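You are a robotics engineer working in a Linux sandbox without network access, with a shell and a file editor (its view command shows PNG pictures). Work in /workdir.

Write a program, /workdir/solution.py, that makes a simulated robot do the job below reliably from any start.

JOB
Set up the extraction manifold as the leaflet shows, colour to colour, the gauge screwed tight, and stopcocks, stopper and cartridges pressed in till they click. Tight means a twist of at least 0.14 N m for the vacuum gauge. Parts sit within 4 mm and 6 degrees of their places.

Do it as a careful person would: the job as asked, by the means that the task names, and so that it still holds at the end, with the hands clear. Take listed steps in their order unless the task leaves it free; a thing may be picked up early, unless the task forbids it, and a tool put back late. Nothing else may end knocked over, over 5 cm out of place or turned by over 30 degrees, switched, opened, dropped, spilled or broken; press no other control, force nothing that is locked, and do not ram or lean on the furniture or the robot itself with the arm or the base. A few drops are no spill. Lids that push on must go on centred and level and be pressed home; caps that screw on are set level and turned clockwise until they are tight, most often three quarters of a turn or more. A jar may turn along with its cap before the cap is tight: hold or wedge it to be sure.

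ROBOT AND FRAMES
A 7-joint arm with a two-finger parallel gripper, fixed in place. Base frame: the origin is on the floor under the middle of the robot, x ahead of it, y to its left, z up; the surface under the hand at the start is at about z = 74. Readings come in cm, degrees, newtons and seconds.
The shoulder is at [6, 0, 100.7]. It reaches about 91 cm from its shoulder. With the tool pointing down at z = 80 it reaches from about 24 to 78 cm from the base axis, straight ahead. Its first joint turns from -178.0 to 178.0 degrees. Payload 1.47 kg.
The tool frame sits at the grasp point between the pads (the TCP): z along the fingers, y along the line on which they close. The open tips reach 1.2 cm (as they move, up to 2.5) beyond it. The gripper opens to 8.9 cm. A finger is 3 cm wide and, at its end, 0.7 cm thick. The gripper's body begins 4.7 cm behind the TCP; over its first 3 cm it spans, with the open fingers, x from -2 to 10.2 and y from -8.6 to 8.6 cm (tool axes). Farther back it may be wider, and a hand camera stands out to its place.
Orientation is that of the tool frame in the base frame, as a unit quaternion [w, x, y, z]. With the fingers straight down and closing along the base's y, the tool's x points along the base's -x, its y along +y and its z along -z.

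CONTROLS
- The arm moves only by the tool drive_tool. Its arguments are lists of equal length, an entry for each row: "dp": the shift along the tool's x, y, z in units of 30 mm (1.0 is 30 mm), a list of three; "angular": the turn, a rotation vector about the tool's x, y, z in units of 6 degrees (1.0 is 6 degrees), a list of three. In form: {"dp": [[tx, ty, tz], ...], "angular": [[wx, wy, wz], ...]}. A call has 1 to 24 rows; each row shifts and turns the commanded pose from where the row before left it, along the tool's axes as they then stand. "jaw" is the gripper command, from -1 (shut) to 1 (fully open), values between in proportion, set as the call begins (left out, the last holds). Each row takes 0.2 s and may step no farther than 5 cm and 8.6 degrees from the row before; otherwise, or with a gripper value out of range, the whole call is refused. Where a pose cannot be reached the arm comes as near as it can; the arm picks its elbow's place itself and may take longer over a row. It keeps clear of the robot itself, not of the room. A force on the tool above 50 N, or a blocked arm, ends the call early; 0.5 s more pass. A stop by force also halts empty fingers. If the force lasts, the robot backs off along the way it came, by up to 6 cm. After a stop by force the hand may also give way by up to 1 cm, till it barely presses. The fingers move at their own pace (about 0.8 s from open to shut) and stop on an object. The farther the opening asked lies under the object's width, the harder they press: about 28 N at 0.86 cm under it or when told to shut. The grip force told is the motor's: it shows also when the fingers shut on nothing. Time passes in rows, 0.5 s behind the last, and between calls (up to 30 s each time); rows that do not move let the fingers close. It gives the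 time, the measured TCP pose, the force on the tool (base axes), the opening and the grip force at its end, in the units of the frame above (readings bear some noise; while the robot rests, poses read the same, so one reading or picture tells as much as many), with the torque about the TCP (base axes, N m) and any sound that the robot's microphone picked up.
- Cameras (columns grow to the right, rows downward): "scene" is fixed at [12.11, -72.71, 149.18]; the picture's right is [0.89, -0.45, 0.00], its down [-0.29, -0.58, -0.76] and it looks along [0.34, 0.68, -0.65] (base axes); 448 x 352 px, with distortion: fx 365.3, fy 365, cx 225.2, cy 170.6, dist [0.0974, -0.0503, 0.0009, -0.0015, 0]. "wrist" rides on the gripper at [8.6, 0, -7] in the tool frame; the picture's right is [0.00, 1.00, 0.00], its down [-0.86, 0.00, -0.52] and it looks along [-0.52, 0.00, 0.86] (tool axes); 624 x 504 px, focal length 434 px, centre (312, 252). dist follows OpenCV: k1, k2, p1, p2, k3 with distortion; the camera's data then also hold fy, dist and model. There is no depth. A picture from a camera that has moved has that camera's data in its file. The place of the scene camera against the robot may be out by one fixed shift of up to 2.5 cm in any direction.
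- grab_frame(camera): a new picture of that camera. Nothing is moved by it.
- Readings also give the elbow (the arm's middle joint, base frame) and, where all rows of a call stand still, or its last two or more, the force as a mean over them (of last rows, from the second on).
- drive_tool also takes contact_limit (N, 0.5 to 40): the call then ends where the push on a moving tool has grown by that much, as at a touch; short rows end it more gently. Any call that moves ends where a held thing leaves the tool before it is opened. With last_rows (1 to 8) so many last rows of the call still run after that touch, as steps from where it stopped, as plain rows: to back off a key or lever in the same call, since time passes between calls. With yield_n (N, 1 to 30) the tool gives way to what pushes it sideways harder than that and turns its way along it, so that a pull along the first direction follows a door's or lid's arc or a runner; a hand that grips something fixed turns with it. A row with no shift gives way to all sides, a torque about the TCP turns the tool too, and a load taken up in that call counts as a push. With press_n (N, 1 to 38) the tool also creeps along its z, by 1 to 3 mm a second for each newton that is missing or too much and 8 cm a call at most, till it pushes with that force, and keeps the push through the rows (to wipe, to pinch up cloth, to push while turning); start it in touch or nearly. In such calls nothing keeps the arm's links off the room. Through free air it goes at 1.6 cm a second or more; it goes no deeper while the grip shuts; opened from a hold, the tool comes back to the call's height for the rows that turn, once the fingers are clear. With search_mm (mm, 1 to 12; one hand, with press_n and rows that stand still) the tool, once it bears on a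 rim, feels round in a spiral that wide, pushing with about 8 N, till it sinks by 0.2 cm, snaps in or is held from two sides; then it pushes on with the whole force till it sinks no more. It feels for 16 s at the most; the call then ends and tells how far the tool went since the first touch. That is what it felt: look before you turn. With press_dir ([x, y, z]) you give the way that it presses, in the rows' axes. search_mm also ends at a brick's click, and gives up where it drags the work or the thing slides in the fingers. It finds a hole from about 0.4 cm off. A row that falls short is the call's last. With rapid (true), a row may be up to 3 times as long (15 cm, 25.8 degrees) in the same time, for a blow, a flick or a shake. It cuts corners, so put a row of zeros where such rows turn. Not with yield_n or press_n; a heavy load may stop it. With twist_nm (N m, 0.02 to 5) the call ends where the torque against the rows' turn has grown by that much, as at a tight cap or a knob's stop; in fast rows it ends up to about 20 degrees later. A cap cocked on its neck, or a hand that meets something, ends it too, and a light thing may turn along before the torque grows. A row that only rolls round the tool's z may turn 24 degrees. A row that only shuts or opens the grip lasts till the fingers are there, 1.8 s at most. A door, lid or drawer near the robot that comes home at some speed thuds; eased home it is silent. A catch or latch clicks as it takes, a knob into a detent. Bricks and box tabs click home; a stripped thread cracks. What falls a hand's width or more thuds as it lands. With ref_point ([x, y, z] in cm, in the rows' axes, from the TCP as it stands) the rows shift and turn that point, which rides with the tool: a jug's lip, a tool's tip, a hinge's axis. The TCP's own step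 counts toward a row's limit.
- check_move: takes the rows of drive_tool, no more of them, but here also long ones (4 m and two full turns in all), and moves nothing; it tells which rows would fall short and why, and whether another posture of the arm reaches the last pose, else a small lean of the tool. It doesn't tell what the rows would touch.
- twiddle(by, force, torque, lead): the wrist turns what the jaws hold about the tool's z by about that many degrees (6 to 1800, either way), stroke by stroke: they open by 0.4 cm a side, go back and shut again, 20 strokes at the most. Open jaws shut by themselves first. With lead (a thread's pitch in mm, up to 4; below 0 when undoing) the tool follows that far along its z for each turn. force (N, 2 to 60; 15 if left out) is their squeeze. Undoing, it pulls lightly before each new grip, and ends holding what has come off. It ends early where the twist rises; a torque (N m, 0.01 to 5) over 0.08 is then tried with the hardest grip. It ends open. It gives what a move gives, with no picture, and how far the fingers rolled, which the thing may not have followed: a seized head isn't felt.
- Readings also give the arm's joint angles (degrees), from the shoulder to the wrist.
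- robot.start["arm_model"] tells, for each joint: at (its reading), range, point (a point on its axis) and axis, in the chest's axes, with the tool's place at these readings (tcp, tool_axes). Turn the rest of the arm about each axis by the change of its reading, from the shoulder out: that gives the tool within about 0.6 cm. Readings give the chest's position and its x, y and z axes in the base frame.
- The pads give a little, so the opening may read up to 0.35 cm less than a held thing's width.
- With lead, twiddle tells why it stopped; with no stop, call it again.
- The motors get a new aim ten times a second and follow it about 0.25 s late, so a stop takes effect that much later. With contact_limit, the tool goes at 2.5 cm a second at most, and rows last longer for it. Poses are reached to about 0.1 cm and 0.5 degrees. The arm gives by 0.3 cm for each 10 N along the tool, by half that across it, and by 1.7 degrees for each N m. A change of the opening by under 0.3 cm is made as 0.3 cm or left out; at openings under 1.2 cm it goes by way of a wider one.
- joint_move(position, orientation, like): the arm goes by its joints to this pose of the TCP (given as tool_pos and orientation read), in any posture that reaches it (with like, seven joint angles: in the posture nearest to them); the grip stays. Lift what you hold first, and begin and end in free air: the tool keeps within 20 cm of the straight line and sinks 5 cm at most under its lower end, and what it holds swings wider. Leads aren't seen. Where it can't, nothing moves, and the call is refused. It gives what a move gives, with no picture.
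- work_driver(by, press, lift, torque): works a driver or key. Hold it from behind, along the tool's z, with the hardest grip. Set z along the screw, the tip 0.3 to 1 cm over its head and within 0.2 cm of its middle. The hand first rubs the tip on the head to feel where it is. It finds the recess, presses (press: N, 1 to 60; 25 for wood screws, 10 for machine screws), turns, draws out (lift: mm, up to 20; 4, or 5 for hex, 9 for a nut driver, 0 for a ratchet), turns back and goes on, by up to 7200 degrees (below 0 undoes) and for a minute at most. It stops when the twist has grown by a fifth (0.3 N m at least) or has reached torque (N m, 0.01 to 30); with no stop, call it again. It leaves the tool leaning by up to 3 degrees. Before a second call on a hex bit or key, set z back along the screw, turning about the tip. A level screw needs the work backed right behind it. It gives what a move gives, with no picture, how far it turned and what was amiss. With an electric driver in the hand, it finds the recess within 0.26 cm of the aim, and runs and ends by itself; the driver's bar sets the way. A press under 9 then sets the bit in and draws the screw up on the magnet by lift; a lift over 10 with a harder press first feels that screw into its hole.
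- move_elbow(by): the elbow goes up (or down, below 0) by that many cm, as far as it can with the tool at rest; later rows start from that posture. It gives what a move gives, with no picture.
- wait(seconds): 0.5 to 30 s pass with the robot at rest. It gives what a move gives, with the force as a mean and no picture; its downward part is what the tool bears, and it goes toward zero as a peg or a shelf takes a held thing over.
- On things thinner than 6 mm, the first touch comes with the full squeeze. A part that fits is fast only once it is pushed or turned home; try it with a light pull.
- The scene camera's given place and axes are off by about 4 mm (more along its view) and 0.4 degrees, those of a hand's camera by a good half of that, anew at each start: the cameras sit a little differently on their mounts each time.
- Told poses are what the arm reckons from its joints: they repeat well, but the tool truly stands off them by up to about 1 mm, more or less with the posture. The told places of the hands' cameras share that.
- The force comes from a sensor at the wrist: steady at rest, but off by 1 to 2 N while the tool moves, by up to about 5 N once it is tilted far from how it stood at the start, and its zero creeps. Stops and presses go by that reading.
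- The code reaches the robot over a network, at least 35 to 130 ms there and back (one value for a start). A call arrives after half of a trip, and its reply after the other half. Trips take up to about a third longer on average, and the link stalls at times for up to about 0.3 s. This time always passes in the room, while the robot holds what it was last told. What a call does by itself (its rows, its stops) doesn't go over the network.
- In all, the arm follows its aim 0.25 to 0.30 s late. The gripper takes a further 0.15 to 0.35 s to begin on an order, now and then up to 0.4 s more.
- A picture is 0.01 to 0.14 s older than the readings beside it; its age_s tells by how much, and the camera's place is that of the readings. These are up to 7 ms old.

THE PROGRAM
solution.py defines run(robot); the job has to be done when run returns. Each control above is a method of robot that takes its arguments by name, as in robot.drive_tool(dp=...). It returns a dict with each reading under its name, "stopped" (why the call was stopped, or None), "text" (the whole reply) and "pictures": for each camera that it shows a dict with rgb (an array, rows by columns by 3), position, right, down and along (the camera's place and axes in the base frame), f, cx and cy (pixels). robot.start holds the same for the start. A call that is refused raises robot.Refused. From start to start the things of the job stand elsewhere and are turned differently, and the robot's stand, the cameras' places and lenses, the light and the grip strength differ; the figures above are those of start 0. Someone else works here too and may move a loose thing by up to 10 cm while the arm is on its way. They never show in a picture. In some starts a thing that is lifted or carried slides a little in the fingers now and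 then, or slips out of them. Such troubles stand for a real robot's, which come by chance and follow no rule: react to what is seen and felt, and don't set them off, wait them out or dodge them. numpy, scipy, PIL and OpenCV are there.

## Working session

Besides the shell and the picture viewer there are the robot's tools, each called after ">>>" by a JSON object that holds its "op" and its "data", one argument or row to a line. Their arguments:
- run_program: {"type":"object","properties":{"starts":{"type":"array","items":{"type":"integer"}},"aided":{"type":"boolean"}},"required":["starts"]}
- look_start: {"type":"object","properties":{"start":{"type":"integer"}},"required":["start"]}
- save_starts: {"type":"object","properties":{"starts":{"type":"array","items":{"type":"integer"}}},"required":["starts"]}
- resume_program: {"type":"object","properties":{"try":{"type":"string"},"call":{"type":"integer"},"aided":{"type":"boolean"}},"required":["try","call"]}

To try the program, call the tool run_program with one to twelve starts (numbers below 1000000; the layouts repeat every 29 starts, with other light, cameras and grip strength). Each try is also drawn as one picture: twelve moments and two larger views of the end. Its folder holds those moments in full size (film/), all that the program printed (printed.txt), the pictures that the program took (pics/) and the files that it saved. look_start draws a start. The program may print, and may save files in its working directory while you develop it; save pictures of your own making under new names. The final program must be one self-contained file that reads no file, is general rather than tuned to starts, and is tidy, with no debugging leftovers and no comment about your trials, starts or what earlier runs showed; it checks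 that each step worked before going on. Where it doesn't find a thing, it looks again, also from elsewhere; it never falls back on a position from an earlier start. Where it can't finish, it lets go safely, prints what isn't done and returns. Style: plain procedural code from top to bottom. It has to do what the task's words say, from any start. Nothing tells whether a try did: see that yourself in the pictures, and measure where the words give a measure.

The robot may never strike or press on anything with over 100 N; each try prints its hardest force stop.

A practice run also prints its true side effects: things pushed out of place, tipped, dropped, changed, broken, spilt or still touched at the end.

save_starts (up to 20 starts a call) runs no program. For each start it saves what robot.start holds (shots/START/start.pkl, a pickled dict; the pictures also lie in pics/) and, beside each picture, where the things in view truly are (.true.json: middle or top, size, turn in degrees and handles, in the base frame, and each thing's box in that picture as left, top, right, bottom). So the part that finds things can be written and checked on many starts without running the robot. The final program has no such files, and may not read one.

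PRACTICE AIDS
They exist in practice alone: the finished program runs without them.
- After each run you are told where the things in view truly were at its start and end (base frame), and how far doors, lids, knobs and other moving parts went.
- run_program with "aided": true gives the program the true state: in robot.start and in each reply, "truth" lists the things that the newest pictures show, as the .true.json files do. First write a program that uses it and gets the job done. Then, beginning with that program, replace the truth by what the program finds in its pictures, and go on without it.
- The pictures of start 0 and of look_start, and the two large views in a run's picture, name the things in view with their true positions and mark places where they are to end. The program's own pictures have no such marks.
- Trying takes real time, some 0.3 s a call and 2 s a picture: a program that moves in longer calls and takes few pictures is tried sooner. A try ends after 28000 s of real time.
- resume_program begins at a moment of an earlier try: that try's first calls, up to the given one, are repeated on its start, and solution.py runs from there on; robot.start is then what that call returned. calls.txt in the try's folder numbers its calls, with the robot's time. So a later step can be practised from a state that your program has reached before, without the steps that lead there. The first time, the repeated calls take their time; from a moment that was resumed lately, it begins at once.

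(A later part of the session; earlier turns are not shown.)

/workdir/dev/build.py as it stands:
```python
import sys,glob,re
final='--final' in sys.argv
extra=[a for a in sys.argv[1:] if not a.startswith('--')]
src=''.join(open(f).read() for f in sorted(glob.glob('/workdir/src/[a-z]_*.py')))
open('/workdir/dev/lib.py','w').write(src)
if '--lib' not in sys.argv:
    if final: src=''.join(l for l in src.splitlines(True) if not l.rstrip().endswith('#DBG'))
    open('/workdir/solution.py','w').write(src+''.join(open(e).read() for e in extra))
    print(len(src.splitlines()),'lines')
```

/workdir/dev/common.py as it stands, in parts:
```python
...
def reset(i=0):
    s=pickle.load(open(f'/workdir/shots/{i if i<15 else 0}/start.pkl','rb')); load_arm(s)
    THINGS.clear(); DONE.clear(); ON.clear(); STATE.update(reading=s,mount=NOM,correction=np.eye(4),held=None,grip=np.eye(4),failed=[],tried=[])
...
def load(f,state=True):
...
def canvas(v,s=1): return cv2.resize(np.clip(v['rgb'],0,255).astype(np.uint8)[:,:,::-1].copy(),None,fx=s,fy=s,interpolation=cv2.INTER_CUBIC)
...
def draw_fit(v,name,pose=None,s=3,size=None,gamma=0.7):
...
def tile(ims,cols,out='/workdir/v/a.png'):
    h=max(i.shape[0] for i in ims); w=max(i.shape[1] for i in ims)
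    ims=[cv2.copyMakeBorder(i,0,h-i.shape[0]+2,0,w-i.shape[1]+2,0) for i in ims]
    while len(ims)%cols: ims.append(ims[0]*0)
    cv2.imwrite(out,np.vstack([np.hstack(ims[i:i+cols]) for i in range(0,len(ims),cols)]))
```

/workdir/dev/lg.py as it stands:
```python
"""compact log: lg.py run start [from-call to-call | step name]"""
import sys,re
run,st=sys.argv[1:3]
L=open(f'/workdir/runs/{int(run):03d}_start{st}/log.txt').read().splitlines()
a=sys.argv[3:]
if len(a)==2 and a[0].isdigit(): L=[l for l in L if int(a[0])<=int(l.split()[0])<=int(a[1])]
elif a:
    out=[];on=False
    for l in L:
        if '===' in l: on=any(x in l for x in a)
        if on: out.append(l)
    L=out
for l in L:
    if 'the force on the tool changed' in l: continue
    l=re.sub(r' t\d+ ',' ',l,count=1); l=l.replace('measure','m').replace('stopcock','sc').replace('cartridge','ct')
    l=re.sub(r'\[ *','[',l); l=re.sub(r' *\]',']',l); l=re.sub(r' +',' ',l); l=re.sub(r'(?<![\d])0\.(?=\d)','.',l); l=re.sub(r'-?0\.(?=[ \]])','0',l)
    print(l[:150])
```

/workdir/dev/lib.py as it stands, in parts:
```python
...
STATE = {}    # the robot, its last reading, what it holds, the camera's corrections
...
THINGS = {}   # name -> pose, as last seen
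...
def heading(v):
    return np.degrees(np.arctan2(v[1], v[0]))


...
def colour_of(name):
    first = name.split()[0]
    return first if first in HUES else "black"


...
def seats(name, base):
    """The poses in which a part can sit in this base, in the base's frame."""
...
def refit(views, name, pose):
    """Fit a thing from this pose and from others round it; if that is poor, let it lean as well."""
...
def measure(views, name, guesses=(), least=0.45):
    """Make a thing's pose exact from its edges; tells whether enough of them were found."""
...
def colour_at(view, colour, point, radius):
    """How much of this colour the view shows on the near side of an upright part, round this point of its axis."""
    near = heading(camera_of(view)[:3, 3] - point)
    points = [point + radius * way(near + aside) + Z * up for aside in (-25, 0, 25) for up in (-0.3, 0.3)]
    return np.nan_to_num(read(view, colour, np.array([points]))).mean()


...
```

>>> {"op": "run_program", "data": {
  "starts": [17,19,20,22]
}}

```text
start 17: the program ran to its end; ended at 1996 s after 1131 calls; force stops 0; side effects: none; picture: runs/026_start17/film.png
truly, at the start (base frame, cm): collection rack middle [45.9, 49.6, 79.6], turned -85.0 degrees; manifold lid middle [65.9, 57.2, 77.3], turned 123.0 degrees; red collection tube middle [30.6, 40.9, 79.5], turned -81.0 degrees; yellow collection tube middle [29.1, 50.9, 79.5], turned -81.0 degrees; green collection tube middle [31.1, 37.5, 79.5], turned -81.0 degrees; blue collection tube middle [29.6, 47.6, 79.5], turned -81.0 degrees; purple collection tube middle [30.1, 44.2, 79.5], turned -81.0 degrees; red stopcock middle [44.2, 0.5, 74.7], turned -77.0 degrees; red extraction cartridge middle [34.1, -24.8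, 74.9], turned -128.0 degrees; yellow stopcock middle [50.3, -28.3, 74.5], turned 174.0 degrees; yellow extraction cartridge middle [27.4, 12.9, 74.9], turned 135.0 degrees; green stopcock middle [26.2, -17.6, 74.5], turned 108.0 degrees; green extraction cartridge middle [52.3, 1.2, 74.9], turned 38.0 degrees; blue stopcock middle [37.2, -31.9, 74.5], turned 5.0 degrees; blue extraction cartridge middle [33.1, 25.3, 74.9], turned -45.0 degrees; purple stopcock middle [47.5, -33.9, 74.5], turned 23.0 degrees
truly, at the end (base frame, cm): collection rack middle [47.0, 22.6, 80.4], turned -90.0 degrees; manifold lid middle [47.0, 22.4, 87.3], turned -90.0 degrees; red stopcock middle [46.8, 30.9, 90.1], turned -90.0 degrees; red extraction cartridge middle [47.0, 30.9, 94.9], turned 85.0 degrees; yellow stopcock middle [46.8, 27.9, 90.1], turned -90.0 degrees; yellow extraction cartridge middle [47.0, 27.9, 94.9], turned -73.0 degrees; green stopcock middle [46.8, 24.9, 90.1], turned -90.0 degrees; green extraction cartridge middle [47.0, 24.9, 94.9], turned -108.0 degrees; blue stopcock middle [46.8, 19.9, 90.1], turned -90.0 degrees; blue extraction cartridge middle [46.9, 19.9, 94.9], turned -11.0 degrees; purple stopcock middle [46.8, 16.9, 90.1], turned -89.0 degrees; purple extraction cartridge middle [47.0, 16.9, 94.9], turned -102.0 degrees; blanking stopper middle [47.0, 13.9, 89.6], turned -30.0 degrees; vacuum gauge middle [47.0, 5.3, 83.3], turned -71.0 degrees; vacuum tank middle [47.0, 19.2, 80.4], turned -90.0 degrees; leaflet middle [74.2, 19.6, 87.3], turned -79.0 degrees
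The manifold is set up.

start 19: the program ran to its end; ended at 1900 s after 1142 calls; force stops 0; side effects: none; picture: runs/026_start19/film.png
truly, at the start (base frame, cm): collection rack middle [45.5, 29.7, 79.6], turned -66.0 degrees; manifold lid middle [62.8, 35.1, 77.3], turned -79.0 degrees; red collection tube middle [31.5, 29.3, 79.5], turned -90.0 degrees; yellow collection tube middle [31.5, 39.5, 79.5], turned -90.0 degrees; green collection tube middle [31.5, 25.9, 79.5], turned -90.0 degrees; blue collection tube middle [31.5, 36.1, 79.5], turned -90.0 degrees; purple collection tube middle [31.5, 32.7, 79.5], turned -90.0 degrees; red stopcock middle [63.4, 1.5, 74.7], turned -96.0 degrees; red extraction cartridge middle [66.3, -28.7, 74.9], turned -25.0 degrees; yellow stopcock middle [67.5, -22.2, 74.5], turned 99.0 degrees; yellow extraction cartridge middle [33.6, -40.0, 74.9], turned 38.0 degrees; green stopcock middle [52.0, -35.3, 74.5], turned 18.0 degrees; green extraction cartridge middle [57.6, -33.6, 78.2], turned -94.0 degrees; blue stopcock middle [38.1, 1.7, 74.5], turned -90.0 degrees; blue extraction cartridge middle [42.0, -10.9, 74.9], turned 145.0 degrees; purple stopcock middle [62.8, -11.1, 74.5], turned 64.0 degrees
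truly, at the end (base frame, cm): collection rack middle [52.2, 2.6, 80.4], turned -90.0 degrees; manifold lid middle [51.9, 2.4, 87.3], turned -90.0 degrees; red stopcock middle [51.7, 10.9, 90.1], turned -90.0 degrees; red extraction cartridge middle [66.3, -28.7, 74.9], turned -25.0 degrees; yellow stopcock middle [51.7, 7.9, 90.1], turned -90.0 degrees; yellow extraction cartridge middle [33.6, -40.0, 74.9], turned 38.0 degrees; green stopcock middle [51.7, 4.9, 90.1], turned -91.0 degrees; green extraction cartridge middle [58.0, -33.4, 78.2], turned -110.0 degrees; blue stopcock middle [44.1, -40.2, 77.5], turned -170.0 degrees; blue extraction cartridge middle [42.0, -10.9, 74.9], turned 145.0 degrees; purple stopcock middle [62.8, -11.1, 74.5], turned 64.0 degrees; purple extraction cartridge middle [71.8, -37.2, 74.9], turned 173.0 degrees; blanking stopper middle [51.9, -6.1, 89.6], turned -5.0 degrees; vacuum gauge middle [52.0, -14.7, 83.3], turned -96.0 degrees; vacuum tank middle [52.0, -0.8, 80.4], turned -90.0 degrees; leaflet middle [84.0, -7.1, 87.3], turned -94.0 degrees
At the rack: the rack was not where it had been.
The cartridge stand has been moved.
At the green stopcock: the green stopcock was not where it had been.
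At the blue stopcock: the blue stopcock has turned in the fingers.
At the blue stopcock: the blue stopcock slipped out of the fingers.
At the blue stopcock: the blue stopcock is not to be found.
At the blue stopcock: the blue stopcock is not to be found.
Stopped: the blue stopcock could not be put in its place.
Not done: blue stopcock, purple stopcock, red cartridge, yellow cartridge, green cartridge, blue cartridge, purple cartridge

start 20: the program ran to its end; ended at 2120 s after 1176 calls; force stops 0; side effects: none; picture: runs/026_start20/film.png
truly, at the start (base frame, cm): collection rack middle [41.9, 46.4, 79.6], turned -109.0 degrees; manifold lid middle [68.8, 50.4, 77.3], turned 132.0 degrees; red collection tube middle [29.0, 28.6, 79.5], turned -95.0 degrees; yellow collection tube middle [29.9, 38.7, 79.5], turned -95.0 degrees; green collection tube middle [28.8, 25.2, 79.5], turned -95.0 degrees; blue collection tube middle [29.6, 35.3, 79.5], turned -95.0 degrees; purple collection tube middle [29.3, 31.9, 79.5], turned -95.0 degrees; red stopcock middle [33.9, 7.0, 74.7], turned -145.0 degrees; red extraction cartridge middle [45.0, -42.2, 74.9], turned 76.0 degrees; yellow stopcock middle [47.6, -8.7, 74.5], turned 111.0 degrees; yellow extraction cartridge middle [57.9, 2.3, 74.9], turned 47.0 degrees; green stopcock middle [27.8, -33.9, 74.5], turned -11.0 degrees; green extraction cartridge middle [57.4, 18.8, 74.9], turned -106.0 degrees; blue stopcock middle [35.6, -3.2, 74.5], turned -145.0 degrees; blue extraction cartridge middle [75.9, -24.9, 74.9], turned 155.0 degrees; purple stopcock middle [59.2, -19.8, 74.5], turned -61.0 degrees
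truly, at the end (base frame, cm): collection rack middle [47.1, 12.6, 80.4], turned -90.0 degrees; manifold lid middle [47.0, 12.5, 87.3], turned -90.0 degrees; red stopcock middle [46.8, 21.0, 90.1], turned -90.0 degrees; red extraction cartridge middle [47.0, 21.0, 94.9], turned 53.0 degrees; yellow stopcock middle [46.8, 18.0, 90.1], turned -90.0 degrees; yellow extraction cartridge middle [47.0, 18.0, 94.9], turned -93.0 degrees; green stopcock middle [46.8, 15.0, 90.1], turned -90.0 degrees; green extraction cartridge middle [47.0, 15.0, 94.9], turned -98.0 degrees; blue stopcock middle [46.9, 10.0, 90.1], turned -90.0 degrees; blue extraction cartridge middle [47.0, 10.0, 94.9], turned -8.0 degrees; purple stopcock middle [46.9, 7.0, 90.1], turned -90.0 degrees; purple extraction cartridge middle [47.2, 7.1, 95.0], turned -66.0 degrees; blanking stopper middle [47.1, 4.0, 89.6], turned 27.0 degrees; vacuum gauge middle [47.0, -4.7, 83.3], turned -114.0 degrees; vacuum tank middle [47.0, 9.2, 80.4], turned -90.0 degrees; leaflet middle [78.7, 13.0, 87.3], turned -81.0 degrees
The manifold is set up.

start 22: the program ran to its end; ended at 162 s after 140 calls; force stops 0; side effects: none; picture: runs/026_start22/film.png
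truly, at the start (base frame, cm): collection rack middle [35.8, 42.0, 79.6], turned -90.0 degrees; manifold lid middle [55.6, 43.9, 77.3], turned -88.0 degrees; red collection tube middle [27.5, 39.1, 79.5], turned -87.0 degrees; yellow collection tube middle [26.9, 49.3, 79.5], turned -87.0 degrees; green collection tube middle [27.6, 35.7, 79.5], turned -87.0 degrees; blue collection tube middle [27.1, 45.9, 79.5], turned -87.0 degrees; purple collection tube middle [27.3, 42.5, 79.5], turned -87.0 degrees; red stopcock middle [58.7, 13.4, 74.7], turned -150.0 degrees; red extraction cartridge middle [66.4, -10.5, 74.9], turned 83.0 degrees; yellow stopcock middle [72.0, -17.9, 74.5], turned 106.0 degrees; yellow extraction cartridge middle [63.7, -32.1, 74.9], turned 4.0 degrees; green stopcock middle [35.9, 13.3, 74.5], turned -171.0 degrees; green extraction cartridge middle [65.0, -21.8, 74.9], turned 32.0 degrees; blue stopcock middle [27.1, -11.3, 74.5], turned 153.0 degrees; blue extraction cartridge middle [37.1, -4.7, 74.9], turned -140.0 degrees; purple stopcock middle [32.5, 6.2, 74.5], turned -112.0 degrees
truly, at the end (base frame, cm): collection rack middle [35.8, 42.0, 79.6], turned -90.0 degrees; manifold lid middle [55.6, 43.9, 77.3], turned -88.0 degrees; red collection tube middle [27.5, 39.1, 79.5], turned -87.0 degrees; yellow collection tube middle [26.9, 49.3, 79.5], turned -87.0 degrees; green collection tube middle [27.6, 35.7, 79.5], turned -87.0 degrees; blue collection tube middle [27.1, 45.9, 79.5], turned -87.0 degrees; purple collection tube middle [27.3, 42.5, 79.5], turned -87.0 degrees; red stopcock middle [58.7, 13.4, 74.7], turned -150.0 degrees; red extraction cartridge middle [66.4, -10.5, 74.9], turned 83.0 degrees; yellow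 stopcock middle [72.0, -17.9, 74.5], turned 106.0 degrees; yellow extraction cartridge middle [63.7, -32.1, 74.9], turned 4.0 degrees; green stopcock middle [35.9, 13.3, 74.5], turned -171.0 degrees; green extraction cartridge middle [65.0, -21.8, 74.9], turned 32.0 degrees; blue stopcock middle [27.1, -11.3, 74.5], turned 153.0 degrees; blue extraction cartridge middle [37.1, -4.7, 74.9], turned -140.0 degrees; purple stopcock middle [32.5, 6.2, 74.5], turned -112.0 degrees
Stopped: not found: purple cartridge.
Not done: gauge, rack, red tube, yellow tube, green tube, blue tube, purple tube, lid, stopper, red stopcock, yellow stopcock, green stopcock, blue stopcock, purple stopcock, red cartridge, yellow cartridge, green cartridge, blue cartridge, purple cartridge
```

```bash
cd /workdir/dev; cat ../runs/026_start22/log.txt | grep -v deviates | tail -30; echo; python lg.py 026 19 "green stopcock" "blue stopcock" | grep -v deviates | cut -c1-200
```

```text
0 t0 way explored 1
42 t54 measure cartridge stand 0.80 d[ 0.26  0.33 -0.09] r[0.  0.  0.4] at [ 50.59 -26.31  73.91]
42 t54 measure cartridge stand 0.54 d[-0.01  0.39 -0.04] r[ 0.  -0.  -2.4] at [ 50.2  -19.14  73.96]
42 t54 measure cartridge stand 0.63 d[ 0.31  0.27 -0.07] r[-0.   0.  -1.4] at [ 50.39 -22.72  73.93]
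42 t54 measure cartridge stand 0.80 d[-0.28 -0.22 -0.09] r[ 0.  -0.  -0.9] at [ 50.59 -26.31  73.91]
46 t59 measure cartridge stand 0.83 d[ 0.08 -0.22 -0.14] r[0.1 0.  0.1] at [ 50.66 -26.52  73.86]
46 t59 measure purple cartridge 0.39 d[ 0.03 -0.35 -0.  ] r[ 0. -0.  0.] at [ 50.49 -23.29  81.75]
86 t101 measure cartridge stand 0.79 d[ 0.26  0.35 -0.08] r[0.  0.  0.3] at [ 50.59 -26.3   73.92]
86 t101 measure cartridge stand 0.52 d[-0.03  0.39 -0.03] r[-0.  -0.  -0.9] at [ 50.21 -19.13  73.97]
86 t101 measure cartridge stand 0.62 d[ 0.27  0.03 -0.06] r[-0.   0.   0.2] at [ 50.4  -22.72  73.94]
86 t101 measure cartridge stand 0.79 d[-0.08  0.22 -0.08] r[ 0.  -0.  -0.2] at [ 50.59 -26.3   73.92]
90 t107 measure cartridge stand 0.83 d[ 0.09 -0.22 -0.17] r[0. 0. 0.] at [ 50.68 -26.53  73.83]
90 t107 measure purple cartridge 0.34 d[ 0.01 -0.34 -0.  ] r[ 0. -0. -0.] at [ 50.51 -23.27  81.72]
130 t149 measure cartridge stand 0.80 d[ 0.26  0.34 -0.1 ] r[-0.   0.   0.4] at [ 50.6  -26.31  73.9 ]
130 t149 measure cartridge stand 0.52 d[-0.04  0.39 -0.04] r[-0.  0. -1.] at [ 50.21 -19.14  73.96]
130 t149 measure cartridge stand 0.62 d[ 0.28  0.37 -0.08] r[-0.  0. -1.] at [ 50.41 -22.72  73.92]
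130 t149 measure cartridge stand 0.80 d[-0.08  0.22 -0.1 ] r[-0. -0.  0.] at [ 50.6  -26.31  73.9 ]
134 t154 measure cartridge stand 0.83 d[ 0.09 -0.21 -0.16] r[ 0.  0. -0.] at [ 50.7  -26.53  73.84]
134 t154 measure purple cartridge 0.39 d[ 0.02 -0.34 -0.  ] r[ 0. -0. -0.] at [ 50.52 -23.28  81.73]

640 === green sc
646 m green sc .81 d[-.11 -.17 -.02] r[-163.7 -6.5 .3] at [52.37 -37.2 74.58]
646 m green sc .21 d[-.29 .68 0] r[137.1 -9.3 -5.6] at [52.44 -37.93 74.6]
646 m ct stand .51 d[-.45 -.17 -.02] r[0 0 6.1] at [57.43 -26.41 73.98]
646 m ct stand .85 d[.12 -.22 -.1] r[-.1 0 3.9] at [57.45 -33.56 73.9]
646 m sc stand .96 d[.06 .04 -.09] r[0 0 .1] at [45.96 -33.56 73.91]
646 plan green sc -> None cost 19.8 ease 1 berth .15 hold 6.6 w3.8 pitch 0 head 90 seat [65.6 15.9 74.6] -77
651 m green sc .73 d[-.01 .01 -.03] r[-1.9 0 .5] at [52.36 -37.21 74.57]
656 gap 3.81 for 3.8
667 m green sc .76 d[-.02 .03 -.04] r[-.5 0 -.4] at [65.59 15.88 74.56]
667 plan green sc -> sc stand cost 6.8 ease 1 berth .15 hold 1.6 w1.2 pitch 60 head 0 seat [-8. 0 4.6] -120
673 m green sc .79 d[.03 0 -.03] r[-.8 0 0] at [65.59 15.85 74.57]
675 touch -.07
679 gap 1.16 for 1.2
681 way explored 2
690 m green sc .48 d[-.02 .07 -.01] r[-1.2 .4 -.1] at [45.87 -25.56 80.76]
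690 m sc stand .96 d[-.06 -.06 -.03] r[-.3 0 0] at [45.9 -33.61 73.97]
694 hop (0, 0) h.73 off [0 0]
695 press 7 F[-.9, .7, 6.7] at [45.96 -25.66 79.23]
696 search h.43 off [-.15 .12]
697 press 7 F[.2, -.6, 6.1] at [45.76 -25.45 78.94]
700 m green sc .49 d[.02 .05 .12] r[-.5 -.1 .1] at [45.57 -25.29 79.6]
704 hop (1, 0) h.59 off [-.04 0]
705 press 7 F[-.6, .8, 5.7] at [45.83 -25.89 79.09]
706 search h.49 off [-.06 -.39]
707 press 7 F[1.3, .4, 6.6] at [45.76 -26.26 79.01]
710 m green sc .58 d[.01 .03 .04] r[-.7 .1 .2] at [45.51 -26.13 79.51]
714 hop (-1, 0) h-.01 off [0 -.13]
718 m green sc .30 d[.19 .03 .01] r[0 0 12.7] at [46.1 -25.56 78.56]
718 seated green sc [-.15 -.12 .04] [-.2 -.1 12.7]
718 plan green sc -> lid cost 2.7 ease 1 berth .15 hold .1 w1.2 pitch 0 head 180 seat [-2.5 0 8.] -90
722 m green sc .13 d[-.16 .09 0] r[0 0 -154.] at [45.94 -25.47 78.55]
726 m green sc .17 d[-.22 .14 0] r[0 0 -3.1] at [45.88 -25.42 78.55]
730 m sc stand .93 d[.13 .15 -.06] r[0 0 .4] at [45.77 -34.75 73.94]
730 m sc stand .54 d[.03 .23 0] r[0 0 -1.2] at [45.46 -25.17 74.]
730 m sc stand .79 d[.16 .11 -.03] r[0 0 .3] at [45.68 -31.55 73.97]
730 m sc stand .00 d[0 .07 0] r[0 0 0] at [45.9 -33.54 74.]
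734 m green sc .12 d[.33 -.04 0] r[0 0 -157.1] at [46.07 -26.76 78.53]
734 m sc stand .96 d[-.07 .1 -.07] r[.1 0 0] at [45.7 -34.65 73.93]
734 searching green sc None
740 m green sc .15 d[3.02 -.51 0] r[-11.8 -112.7 125.5] at [59.91 -35.52 78.]
740 m ct stand .76 d[.19 -.02 -.06] r[-.1 0 -.2] at [57.65 -33.57 73.94]
743 m green sc .19 d[.11 .38 0] r[-37.1 6.5 -25.6] at [59.86 -35.34 78.04]
743 m ct stand .86 d[-.01 0 -.04] r[-.1 0 0] at [57.64 -33.58 73.96]
746 m green sc .87 d[3.18 -.17 0] r[-2.5 -178.7 20.7] at [47.13 -23.35 76.12]
746 m green sc .87 d[-.18 .17 0] r[-166.7 2.3 -.2] at [47.13 -23.35 76.12]
746 m green sc .87 d[-.17 .16 0] r[-166.7 2.2 -.2] at [47.13 -23.35 76.12]
746 m sc stand .86 d[.07 -.06 -.03] r[.1 0 -.1] at [45.77 -34.71 73.97]
747 TROUBLE green sc: the green sc was not where it had been
751 m lid .99 d[-.12 -.01 -.07] r[0 0 0] at [51.96 2.33 83.93]
751 m lid .99 d[.03 -.01 -.07] r[0 0 0] at [51.96 2.33 83.93]
754 m green sc .87 d[3.18 -.07 -.01] r[-2.8 178.5 -22.3] at [47.13 -23.34 76.16]
754 m green sc .87 d[-.18 .07 -.01] r[-165.7 -2.6 .2] at [47.13 -23.34 76.16]
754 m green sc .87 d[-.01 -.01 -.01] r[1.1 0 0] at [47.13 -23.34 76.16]
754 m sc stand .86 d[-.01 0 -.03] r[.1 0 .1] at [45.76 -34.71 73.97]
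754 plan green sc -> None cost 22.3 ease 1 berth .15 hold 5.6 w3.8 pitch 0 head 90 seat [65.7 9.9 74.6] -82
759 m green sc .77 d[-.02 .03 -.03] r[-1.2 0 .1] at [47.16 -23.33 76.14]
764 gap 3.84 for 3.8
776 m green sc .75 d[.01 -.03 -.04] r[.1 0 .6] at [65.72 9.87 74.56]
776 plan green sc -> sc stand cost 7.3 ease 1 berth .15 hold 2.1 w1.2 pitch 60 head 0 seat [-8. 0 4.6] -120
782 m green sc .83 d[.02 -.04 -.02] r[-2.5 0 .2] at [65.69 9.85 74.58]
787 gap 1.19 for 1.2
789 way explored 2
798 m green sc .49 d[.02 .03 -.05] r[2.1 .3 0] at [45.55 -26.71 80.82]
798 m sc stand .98 d[0 -.06 -.07] r[-.1 0 -.1] at [45.76 -34.77 73.93]
802 hop (0, 0) h.02 off [-.03 -.01]
806 m green sc .70 d[.01 .06 -.06] r[0 0 -2.7] at [45.58 -26.7 78.46]
806 seated green sc [.02 -.06 -.04] [-.1 -.1 -2.7]
806 plan green sc -> lid cost 2.6 ease 1 berth .15 hold .0 w1.2 pitch 0 head 180 seat [-2.5 0 8.] -90
810 m green sc .84 d[-.01 -.06 .02] r[0 0 -2.7] at [45.57 -26.76 78.53]
813 gap 1.22 for 1.2
819 m lid .93 d[-.02 .01 -.08] r[0 .1 0] at [51.94 2.34 83.92]
825 handle gain -166 at 0
825 m green sc .55 d[.02 .01 -.03] r[.4 -.2 .6] at [51.98 4.83 94.21]
825 m lid .81 d[-.01 .01 -.07] r[0 .2 0] at [51.93 2.35 83.93]
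829 hop (0, 0) h.09 off [0 .03]
830 press 12 F[-2.3, -.8, 11.9] at [52.11 4.87 91.99]
831 drive_tool: None heard snap F[-2.7, -.4, 17.9] at [52.05, 4.86, 93.74]
831 press 18 F[-2.7, -.4, 17.9] at [52.06 4.86 91.89]
832 press 2 F[2.8, -.2, 1.9] at [51.89 4.84 91.88]
836 m green sc .74 d[-.04 .04 -.02] r[0 0 -.7] at [51.92 4.89 91.91]
836 seated green sc [.04 -.04 -.02] [0 .2 -.7]
836 === blue sc
840 m blue sc .92 d[.19 -.17 0] r[170.2 3.6 -.3] at [36.21 1.83 74.6]
840 m blue sc .88 d[-.04 -.16 0] r[-165.2 1.6 0] at [36.21 1.83 74.6]
840 plan blue sc -> None cost 17.4 ease 1 berth .15 hold 5.0 w3.8 pitch 0 head 90 seat [50 27.6 74.6] -60
845 m blue sc .77 d[-.04 -.01 -.02] r[23.7 0 .1] at [36.17 1.82 74.58]
848 gap 3.77 for 3.8
859 m blue sc .75 d[.08 -.09 -.03] r[.3 0 .7] at [50.01 27.53 74.57]
859 plan blue sc -> sc stand cost 6.9 ease 1 berth .15 hold 1.7 w1.2 pitch 60 head 0 seat [-8. 0 4.6] -120
866 m blue sc .82 d[-.03 -.03 -.01] r[-1.3 0 0] at [49.96 27.54 74.59]
868 touch -.05
870 gap 1.16 for 1.2
872 way explored 2
881 m blue sc .56 d[0 .05 .1] r[-.3 1. -.1] at [45.52 -26.81 80.91]
881 m sc stand 1.00 d[.01 0 -.07] r[-.1 0 .1] at [45.76 -34.77 73.93]
885 hop (0, 0) h-.00 off [.02 -.01]
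889 m blue sc .67 d[.02 -.03 -.01] r[0 0 -5.4] at [45.58 -26.8 78.5]
889 seated blue sc [-.03 .02 0] [-.1 -.1 -5.4]
889 plan blue sc -> lid cost .8 ease 1 berth .15 hold .0 w1.2 pitch 0 head 180 seat [2.5 0 8.] -90
893 m blue sc .82 d[0 0 .03] r[0 0 -3.1] at [45.57 -26.8 78.54]
898 gap 1.22 for 1.2
904 m lid 1.00 d[0 .03 -.09] r[-.1 .1 0] at [51.92 2.38 83.91]
910 handle gain 403 at 144
910 m blue sc .33 d[.03 .01 -.09] r[-.7 -.3 10.4] at [51.86 -.19 94.11]
910 TROUBLE blue sc: the blue sc has turned in the fingers
918 drive_tool: stopped in row 3: the held thing left the tool; the commande heard None F[-.2, -.2, -.1] at [44.77, -41.23, 83.14]
918 TROUBLE blue sc: the blue sc slipped out of the fingers
923 m lid .99 d[-.14 -.03 -.08] r[-.1 0 0] at [51.93 2.38 83.92]
923 m lid .99 d[0 0 -.08] r[-.1 0 0] at [51.93 2.38 83.92]
927 m blue sc .10 d[3.27 .39 0] r[11. -152.1 -86.1] at [45.93 -38.8 76.13]
927 m blue sc .13 d[-.25 -.44 0] r[129.2 9. 9.6] at [45.87 -38.77 76.13]
927 m blue sc .16 d[.25 -.04 0] r[-71.3 4.1 -5.5] at [44.59 -41.05 76.13]
927 m sc stand .95 d[-.01 .04 -.06] r[0 0 -.1] at [45.76 -34.73 73.94]
927 searching blue sc None
933 m blue sc .14 d[3.2 .4 0] r[9.4 -157.7 -75.3] at [45.28 -38.55 76.14]
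933 m blue sc .14 d[-.28 .5 0] r[116.4 -13.4 -9.1] at [45.98 -39.12 76.14]
933 m blue sc .14 d[.21 -.26 0] r[113.6 19.2 13.7] at [43.72 -41.06 76.14]
933 m sc stand .98 d[.03 -.02 -.05] r[-.1 0 0] at [45.78 -34.75 73.95]
936 m blue sc .14 d[3.27 -.15 0] r[7.1 162.4 72.] at [46.09 -39.13 76.15]
936 m blue sc .14 d[-.13 -.65 0] r[135.8 16.2 12.6] at [45.5 -38.57 76.15]
936 m blue sc .10 d[-.09 -.65 0] r[118.9 14.3 10.8] at [45.57 -38.67 76.15]
936 m sc stand 1.00 d[-.03 0 -.05] r[-.1 0 0] at [45.76 -34.75 73.95]
936 searching blue sc 11
976 m blue sc .08 d[.37 -.16 0] r[108.8 6.7 4.5] at [43.8 -40.86 76.15]
976 m blue sc .08 d[-.18 -.6 0] r[114.3 13.4 9.5] at [45.59 -38.56 76.15]
976 m blue sc .15 d[-.19 .56 0] r[106.6 -21.3 -15.] at [42.44 -41.78 76.15]
976 m sc stand .97 d[0 -.01 -.01] r[-.1 0 -.1] at [45.75 -34.77 73.99]
979 m blue sc .14 d[3.18 -.4 0] r[14.7 155.9 75.3] at [46.11 -39.11 76.19]
979 m blue sc .14 d[-.18 .41 0] r[127. -12.3 -8.6] at [46.12 -39.12 76.19]
979 m blue sc .19 d[3.39 .15 0] r[.6 -148.7 -101.1] at [42.94 -42.32 76.19]
979 m sc stand .98 d[0 .02 -.03] r[0 0 .3] at [45.76 -34.75 73.97]
982 m blue sc .10 d[3.19 .55 0] r[14.7 -147. -88.4] at [45.69 -38.64 76.17]
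982 m blue sc .15 d[-.22 .07 0] r[122.7 -3.6 -2.2] at [46.06 -39.14 76.17]
982 m blue sc .14 d[-.43 -.2 0] r[107.7 5.7 3.6] at [46.4 -39.72 76.17]
982 m sc stand .96 d[0 -.01 -.08] r[-.1 0 -.1] at [45.76 -34.76 73.92]
982 searching blue sc -5
1024 m blue sc .17 d[3.22 -.03 0] r[4.6 141.1 108.8] at [42.45 -41.88 76.12]
1024 m blue sc .17 d[-.22 .1 0] r[114.2 -4.8 -4.] at [42.4 -41.82 76.12]
1024 m blue sc .16 d[3.24 -.04 0] r[4.2 149.4 96.1] at [42.39 -41.8 76.12]
1024 m sc stand .98 d[.01 -.01 -.02] r[0 0 0] at [45.77 -34.76 73.98]
1027 m blue sc .15 d[.15 .01 0] r[114.3 -2. -1.1] at [43.54 -40.8 76.18]
1027 m blue sc .10 d[-.23 -.45 0] r[118.2 9.2 7.1] at [45.83 -38.71 76.18]
1027 m blue sc .29 d[.01 .66 0] r[-13.7 1.1 -21.8] at [42.17 -41.17 76.18]
1027 m sc stand .89 d[.01 0 -.04] r[-.1 0 0] at [45.77 -34.76 73.96]
1027 TROUBLE blue sc: the blue sc is not to be found
1031 m lid 1.00 d[-.14 .03 -.06] r[-.1 0 0] at [51.96 2.38 83.94]
1031 m lid 1.00 d[.03 0 -.06] r[-.1 0 0] at [51.95 2.38 83.94]
1035 m blue sc .10 d[.23 -.23 0] r[106.1 8. 5.3] at [43.75 -40.96 76.16]
1035 m blue sc .10 d[-.08 -.62 0] r[116.9 14.7 10.2] at [45.55 -38.6 76.16]
1035 m blue sc .14 d[-.13 .41 0] r[99.5 -15.5 -8.2] at [42.23 -41.45 76.16]
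1035 m sc stand .98 d[.01 0 -.05] r[-.1 0 0] at [45.78 -34.76 73.95]
1035 searching blue sc None
1041 m blue sc .16 d[3.24 .33 0] r[7.3 -159.8 -73.] at [45.44 -38.66 76.15]
1041 m blue sc .13 d[-.16 -.77 0] r[117.4 16.7 12.4] at [45.08 -38.4 76.15]
1041 m blue sc .13 d[3.18 -.06 0] r[4.4 162.6 74.4] at [46.06 -39.22 76.15]
1041 m sc stand .98 d[-.03 -.01 -.04] r[-.1 0 0] at [45.75 -34.77 73.96]
1044 m blue sc .13 d[3.17 .25 0] r[5.4 -161.3 -73.1] at [45.45 -38.6 76.16]
1044 m blue sc .14 d[-.19 -.08 0] r[118.8 2.4 1.5] at [45.59 -38.69 76.16]
1044 m blue sc .15 d[-.02 -.8 0] r[132.8 19.8 15.4] at [45.46 -38.58 76.16]
1044 m sc stand .94 d[.01 -.01 -.03] r[0 0 -.1] at [45.77 -34.78 73.97]
1044 searching blue sc 11
1084 m blue sc .09 d[3.22 .26 0] r[7.6 -151.3 -91.] at [45.47 -38.47 76.17]
1084 m blue sc .09 d[-.23 -.03 0] r[1.093e+02 1.000e-01 1.000e-01] at [45.65 -38.62 76.17]
1084 m blue sc .18 d[-.46 -.13 0] r[52.5 -1.7 -2.9] at [42.87 -42.37 76.17]
1084 m sc stand .97 d[0 .03 -.05] r[0 0 .1] at [45.77 -34.75 73.95]
1087 m blue sc .21 d[3.19 -.14 0] r[9.1 145.1 98.] at [42.41 -41.79 76.15]
1087 m blue sc .21 d[-.19 .14 0] r[111.8 -7. -5.5] at [42.41 -41.79 76.15]
1087 m blue sc .14 d[3.36 .28 0] r[3.1 -145.3 -103.6] at [43.04 -42.37 76.15]
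1087 m sc stand .89 d[0 0 -.05] r[0 0 .1] at [45.77 -34.75 73.95]
1090 m blue sc .13 d[.34 -.19 0] r[120 5.6 4.2] at [43.81 -40.91 76.15]
1090 m blue sc .12 d[-.22 -.55 0] r[107.7 12.2 7.5] at [45.6 -38.54 76.15]
1090 m blue sc .12 d[-.15 -.79 0] r[121.5 21.4 15.3] at [46.06 -39.2 76.15]
1090 m sc stand .96 d[0 -.03 -.04] r[-.1 0 -.1] at [45.77 -34.77 73.96]
1090 searching blue sc -5
1132 m blue sc .21 d[3.17 -.18 0] r[7.9 141.7 105.3] at [42.29 -41.65 76.16]
1132 m blue sc .21 d[-.17 .18 0] r[106.6 -5.9 -3.8] at [42.29 -41.65 76.16]
1132 m blue sc .18 d[3.11 -.05 0] r[.8 105.4 144.7] at [42.24 -41.56 76.16]
1132 m sc stand .96 d[0 .01 -.05] r[0 0 .1] at [45.76 -34.76 73.95]
1135 m blue sc .11 d[3.25 0 0] r[2.7 142.2 108.3] at [42.36 -41.88 76.14]
1135 m blue sc .28 d[.01 .58 0] r[-4.3 2. -19.6] at [42.18 -41.27 76.15]
1135 m blue sc .26 d[.05 .4 0] r[-4.8 1.6 -14.3] at [42.18 -41.18 76.15]
1135 m sc stand .98 d[0 .01 -.07] r[-.1 0 -.1] at [45.77 -34.75 73.93]
1137 m blue sc .12 d[3.34 .18 0] r[5.3 -152.1 -91.4] at [45.82 -38.61 76.14]
1137 m blue sc .12 d[-.34 -.18 0] r[117.9 4.1 3.] at [45.82 -38.61 76.14]
1137 m blue sc .14 d[-.11 -.33 0] r[72.4 6.2 8.4] at [43.67 -42.94 76.14]
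1137 m sc stand 1.00 d[0 0 -.07] r[-.1 0 0] at [45.77 -34.75 73.93]
1137 TROUBLE blue sc: the blue sc is not to be found
```

View /workdir/runs/026_start22/film.png

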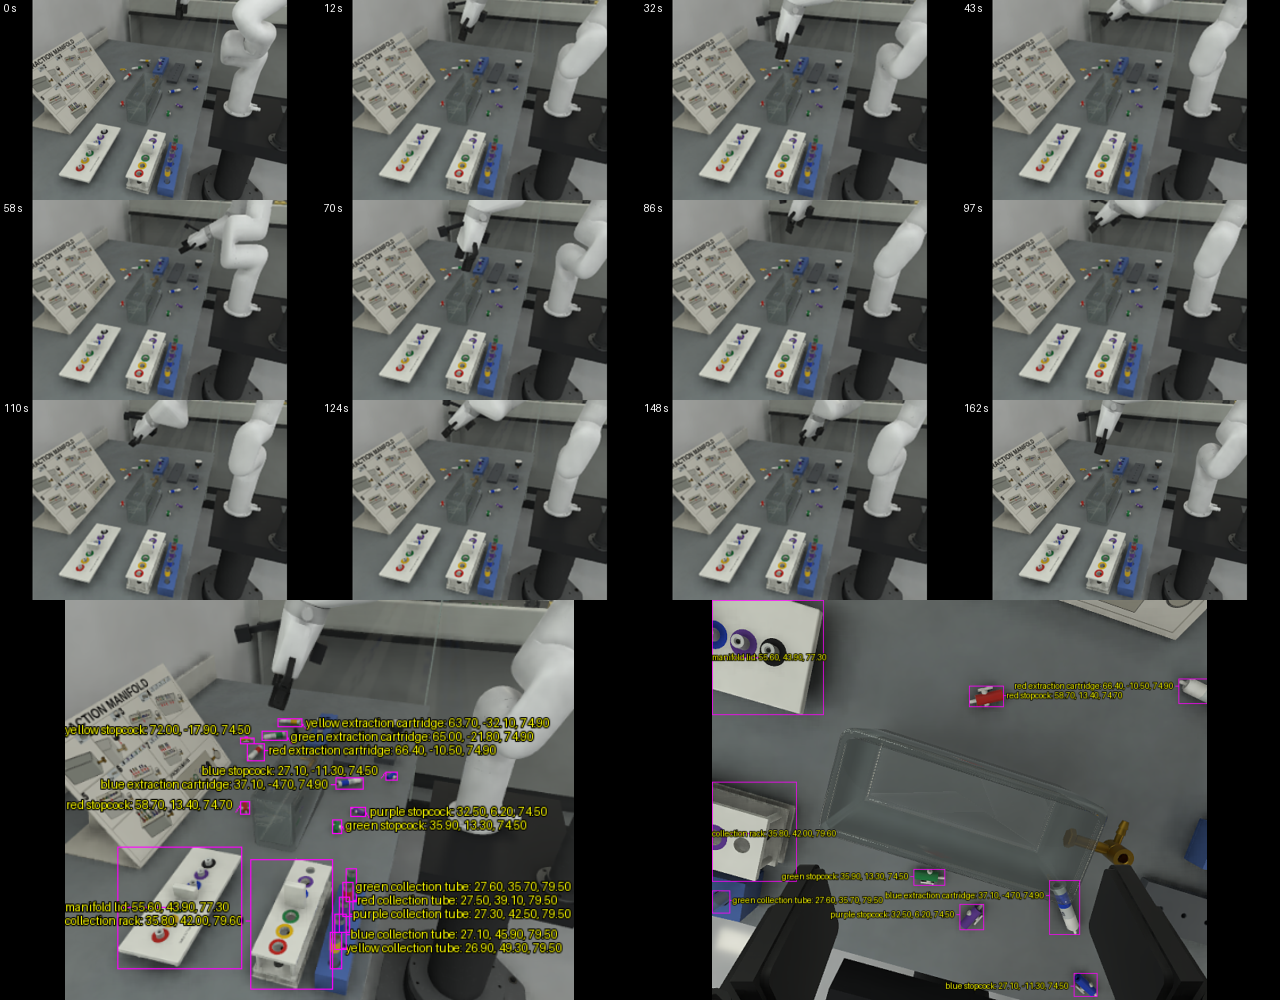

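```bash
cd /workdir/dev; cat t_show.py; cat t_pics.py; cat common.py | head -120
```

```text
"""t_show.py size run:start:call:name ...  refit and draw"""
from common import *
ims=[]; size=int(sys.argv[1])
for a in sys.argv[2:]:
    run,st,call,n=a.split(':'); n=n.replace('_sc',' stopcock').replace('_ct',' cartridge').replace('_',' ').replace('sc stand','stopcock stand')
    reset(int(st)); v=load(f'/workdir/runs/{int(run):03d}_start{st}/v{int(call):04d}.pkl'); STATE['log']=[]
    p,s=refit([v],n,THINGS[n]); print(a,re.sub(' +',' ',' | '.join(x.split(' ',2)[2] for x in STATE['log'])))
    ims.append(draw_fit(v,n,p,4,size,.6))
tile(ims,max(1,1000//size))
"""whole pictures with boxes: t_pics.py run start scale cols call..."""
from common import *
run,st,s,cols=int(sys.argv[1]),int(sys.argv[2]),float(sys.argv[3]),int(sys.argv[4]); ims=[]; reset(st)
for c in sys.argv[5:]:
    v=load(f'/workdir/runs/{run:03d}_start{st}/v{int(c):04d}.pkl'); im=(255*(canvas(v,s)/255.)**.8).astype(np.uint8)
    draw_boxes(im,v,[n for n in THINGS if n!="table's end" and n not in ('leaflet','brass')] if os.environ.get('B') else [],s)
    cv2.putText(im,f'{c} {np.round(STATE["reading"]["joint angles"]).astype(int).tolist()}',(3,12),0,.4,(0,0,255),1); ims.append(im)
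tile(ims,cols)
import sys,pickle,glob,time,os,subprocess
subprocess.run([sys.executable,'/workdir/dev/build.py','--lib'])
sys.path.insert(0,'/workdir/dev')
from lib import *
import lib
NOM=frame(np.array([[0, 1, 0], [-0.8554, 0, -0.518], [-0.518, 0, 0.8554]]).T, (8.6, 0, -7.02))
def reset(i=0):
    s=pickle.load(open(f'/workdir/shots/{i if i<15 else 0}/start.pkl','rb')); load_arm(s)
    THINGS.clear(); DONE.clear(); ON.clear(); STATE.update(reading=s,mount=NOM,correction=np.eye(4),held=None,grip=np.eye(4),failed=[],tried=[])
import json,re
_idx={}
def load(f,state=True):
    d=pickle.load(open(f,'rb'))
    if 'pictures' in d: STATE['reading']=d['state']; v=make_view(d['pictures']['wrist'])
    else:
        STATE['reading']=d['reading']
        if 'state' in d:
            D=os.path.dirname(f)
            if D not in _idx: _idx[D]={(tuple(j['position']),j['age_s']):g for g in glob.glob(D+'/pics/*wrist.json') for j in [json.load(open(g))]}
            d['picture']['rgb']=cv2.imread(_idx[D][(tuple(np.round(d['picture']['position'],2).tolist()),d['picture']['age_s'])][:-4]+'png')[:,:,::-1]
            if state:
                STATE.update(d['state'])
                for a,b in ((THINGS,'things'),(ON,'on'),(DONE,'done')): a.clear(); a.update(d[b])
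            else: STATE['mount']=d['state']['mount']
        v=make_view(d['picture'])
    v['name']=f[-24:-4]; return v
def marks(run):
    return {' '.join(l.split()[2:]):int(l.split()[0]) for l in open(f'/workdir/runs/{run}/log.txt')}
def views(run,a=0,b=9999,state=False):
    return [load(f,state) for f in sorted(glob.glob(f'/workdir/runs/{run}/v*.pkl')) if a<int(f[-8:-4])<=b]
def survey_views(run): return views(run,0,marks(run)['survey done'])
def canvas(v,s=1): return cv2.resize(np.clip(v['rgb'],0,255).astype(np.uint8)[:,:,::-1].copy(),None,fx=s,fy=s,interpolation=cv2.INTER_CUBIC)
def draw_boxes(im,v,names,s=1):
    for n in names:
        for b in BOXES[kind_of(n)]:
            p=project(v,apply(THINGS[n],corners(b)))
            if np.abs(p).max()>3000: continue
            p=((p+.5)*s).astype(int)
            for i in range(8):
                for k in (1,2,4):
                    if not i&k: cv2.line(im,tuple(map(int,p[i])),tuple(map(int,p[i|k])),(0,255,255),1)
def draw_fit(v,name,pose=None,s=3,size=None,gamma=0.7):
    pts,n,off,sh,_=trace(v,name,edges(name),THINGS[name] if pose is None else pose,3); px=project(v,pts)
    im=(255*(canvas(v,s)/255.)**gamma).astype(np.uint8)
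    for p,nn,o,w in zip(px,n,off,sh):
        q=(p+.5)*s; cv2.circle(im,(int(q[0]),int(q[1])),max(1,int(s*np.ptp(px,axis=0).max()/(size or 400)*1.2)),(0,255,0) if w>.5 and abs(o)<1 else (0,0,255),-1)
    if len(px)==0: return im[:50,:50]
    lo=np.maximum((px.min(0)-14)*s,0).astype(int); hi=((px.max(0)+14)*s).astype(int)
    im=im[lo[1]:hi[1],lo[0]:hi[0]]
    if size: k=size/max(im.shape[:2]); im=cv2.resize(im,None,fx=k,fy=k,interpolation=cv2.INTER_AREA if k<1 else cv2.INTER_CUBIC)
    return im
def tile(ims,cols,out='/workdir/v/a.png'):
    h=max(i.shape[0] for i in ims); w=max(i.shape[1] for i in ims)
    ims=[cv2.copyMakeBorder(i,0,h-i.shape[0]+2,0,w-i.shape[1]+2,0) for i in ims]
    while len(ims)%cols: ims.append(ims[0]*0)
    cv2.imwrite(out,np.vstack([np.hstack(ims[i:i+cols]) for i in range(0,len(ims),cols)]))
```

```bash
cd /workdir/dev; python t_pics.py 026 19 0.66 3 714 718 722 898 910 927 933 936 1027 2>&1 | tail -3; ls ../runs/026_start19/ | grep v07 | head -20
```

```text
    d=pickle.load(open(f,'rb'))
                  ~~~~^^^^^^^^
FileNotFoundError: [Errno 2] No such file or directory: '/workdir/runs/026_start19/v0714.pkl'
v0700.pkl
v0710.pkl
v0718.pkl
v0722.pkl
v0726.pkl
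v0730.pkl
v0734.pkl
v0737.pkl
v0740.pkl
v0743.pkl
v0746.pkl
v0751.pkl
v0754.pkl
v0759.pkl
v0776.pkl
v0782.pkl
v0795.pkl
v0798.pkl
```

```bash
cd /workdir/dev; ls ../runs/026_start19/ | grep -E "v0(6[89]|8[89]|9[0-4])" | tr '\n' ' '; python t_pics.py 026 19 0.66 3 710 718 722 893 907 910 927 933 1027 2>&1 | tail -3
```

```text
v0687.pkl v0690.pkl v0881.pkl v0889.pkl v0893.pkl v0904.pkl v0907.pkl v0910.pkl v0917.pkl v0923.pkl v0927.pkl v0930.pkl v0933.pkl v0936.pkl v0942.pkl v0945.pkl v0948.pkl 
```

View /workdir/v/a.png

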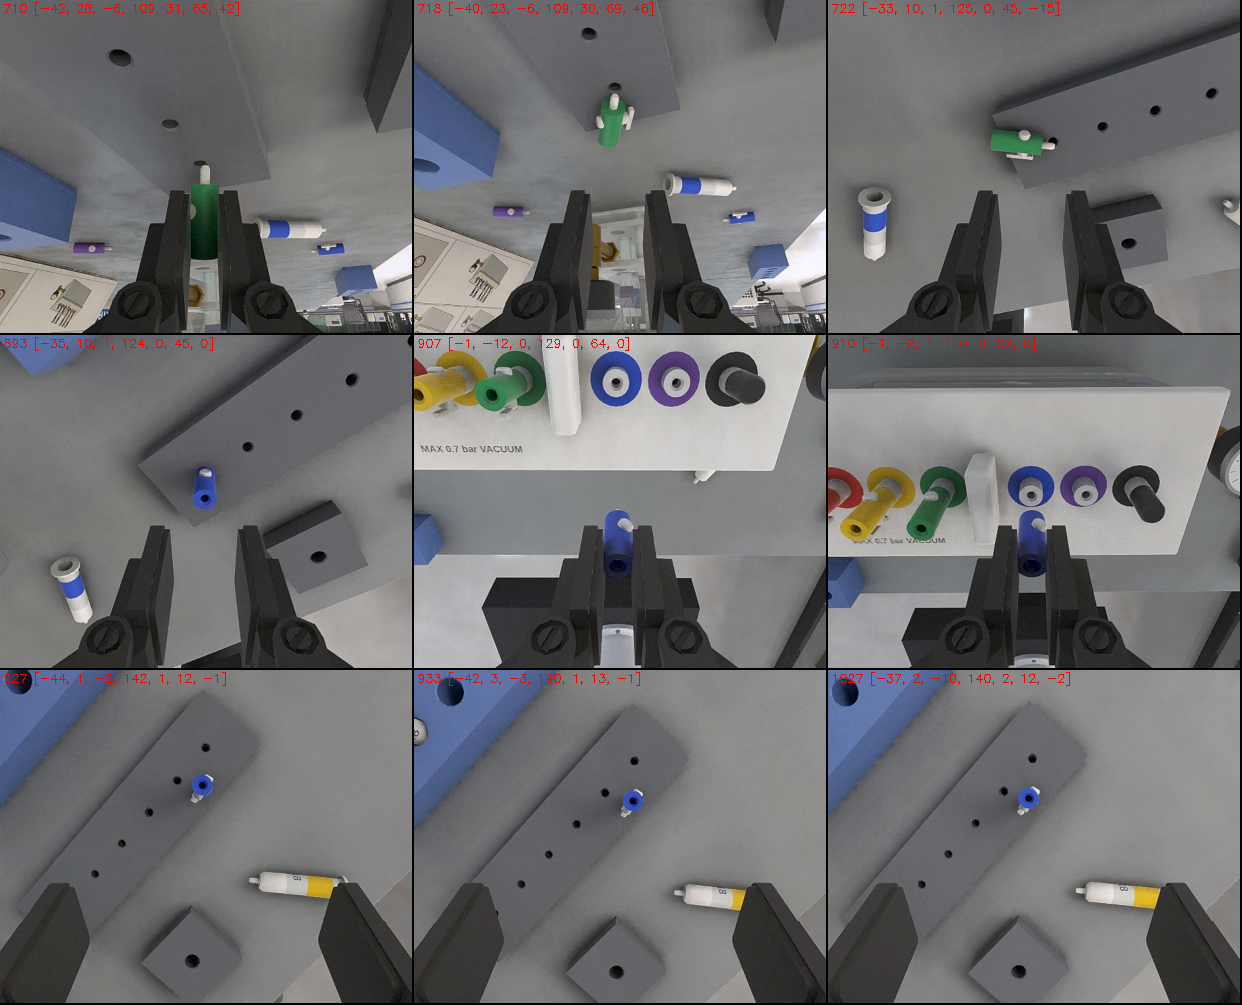

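```bash
cd /workdir/dev; cat > t_sc1.py <<'EOF'
from common import *
ims=[]
for run,st,call,n in (('026',22,46,'purple cartridge'),('026',19,None,'green cartridge')):
    reset(st)
    if call is None:
        for l in open(f'../runs/{run}_start{st}/log.txt'):
            if 'measure green cartridge' in l: print(l); call=int(l.split()[0]); break
    v=load(f'/workdir/runs/{run}_start{st}/v{call:04d}.pkl'); STATE['log']=[]
    stand='cartridge stand'; measure([v],stand)
    g=[THINGS[stand] @ seat for seat in seats(n, stand) if heading(seat[:3, 0]) == 0]
    g=[p for p in g if colour_at(v,colour_of(n),p[:3,3]-1.5*Z,.78)>.4]
    p,s=refit([v],n,g[0]); print(STATE['log'])
    ims.append(draw_fit(v,n,p,4,500,.6)); ims.append(cv2.resize(canvas(v),None,fx=.9,fy=.9))
tile(ims,2)
EOF
python t_sc1.py
```

```text
['46 t59 measure cartridge stand 0.83 d[ 0.08 -0.22 -0.14] r[0.1 0.  0.1] at [ 50.66 -26.52  73.86]', '46 t59 measure purple cartridge 0.39 d[ 0.03 -0.35 -0.  ] r[ 0. -0.  0.] at [ 50.49 -23.29  81.75]']
44 t58 measure green cartridge 0.61 d[ 0.34 -0.28  0.02] r[-0.  0.  0.] at [ 58.14 -33.72  81.94]

['44 t58 measure cartridge stand 0.31 d[0.04 0.05 0.02] r[-0.  -0.   0.6] at [ 57.91 -26.19  74.02]', '44 t58 measure green cartridge 0.61 d[ 0.34 -0.28  0.02] r[-0.  0.  0.] at [ 58.14 -33.72  81.94]']
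```

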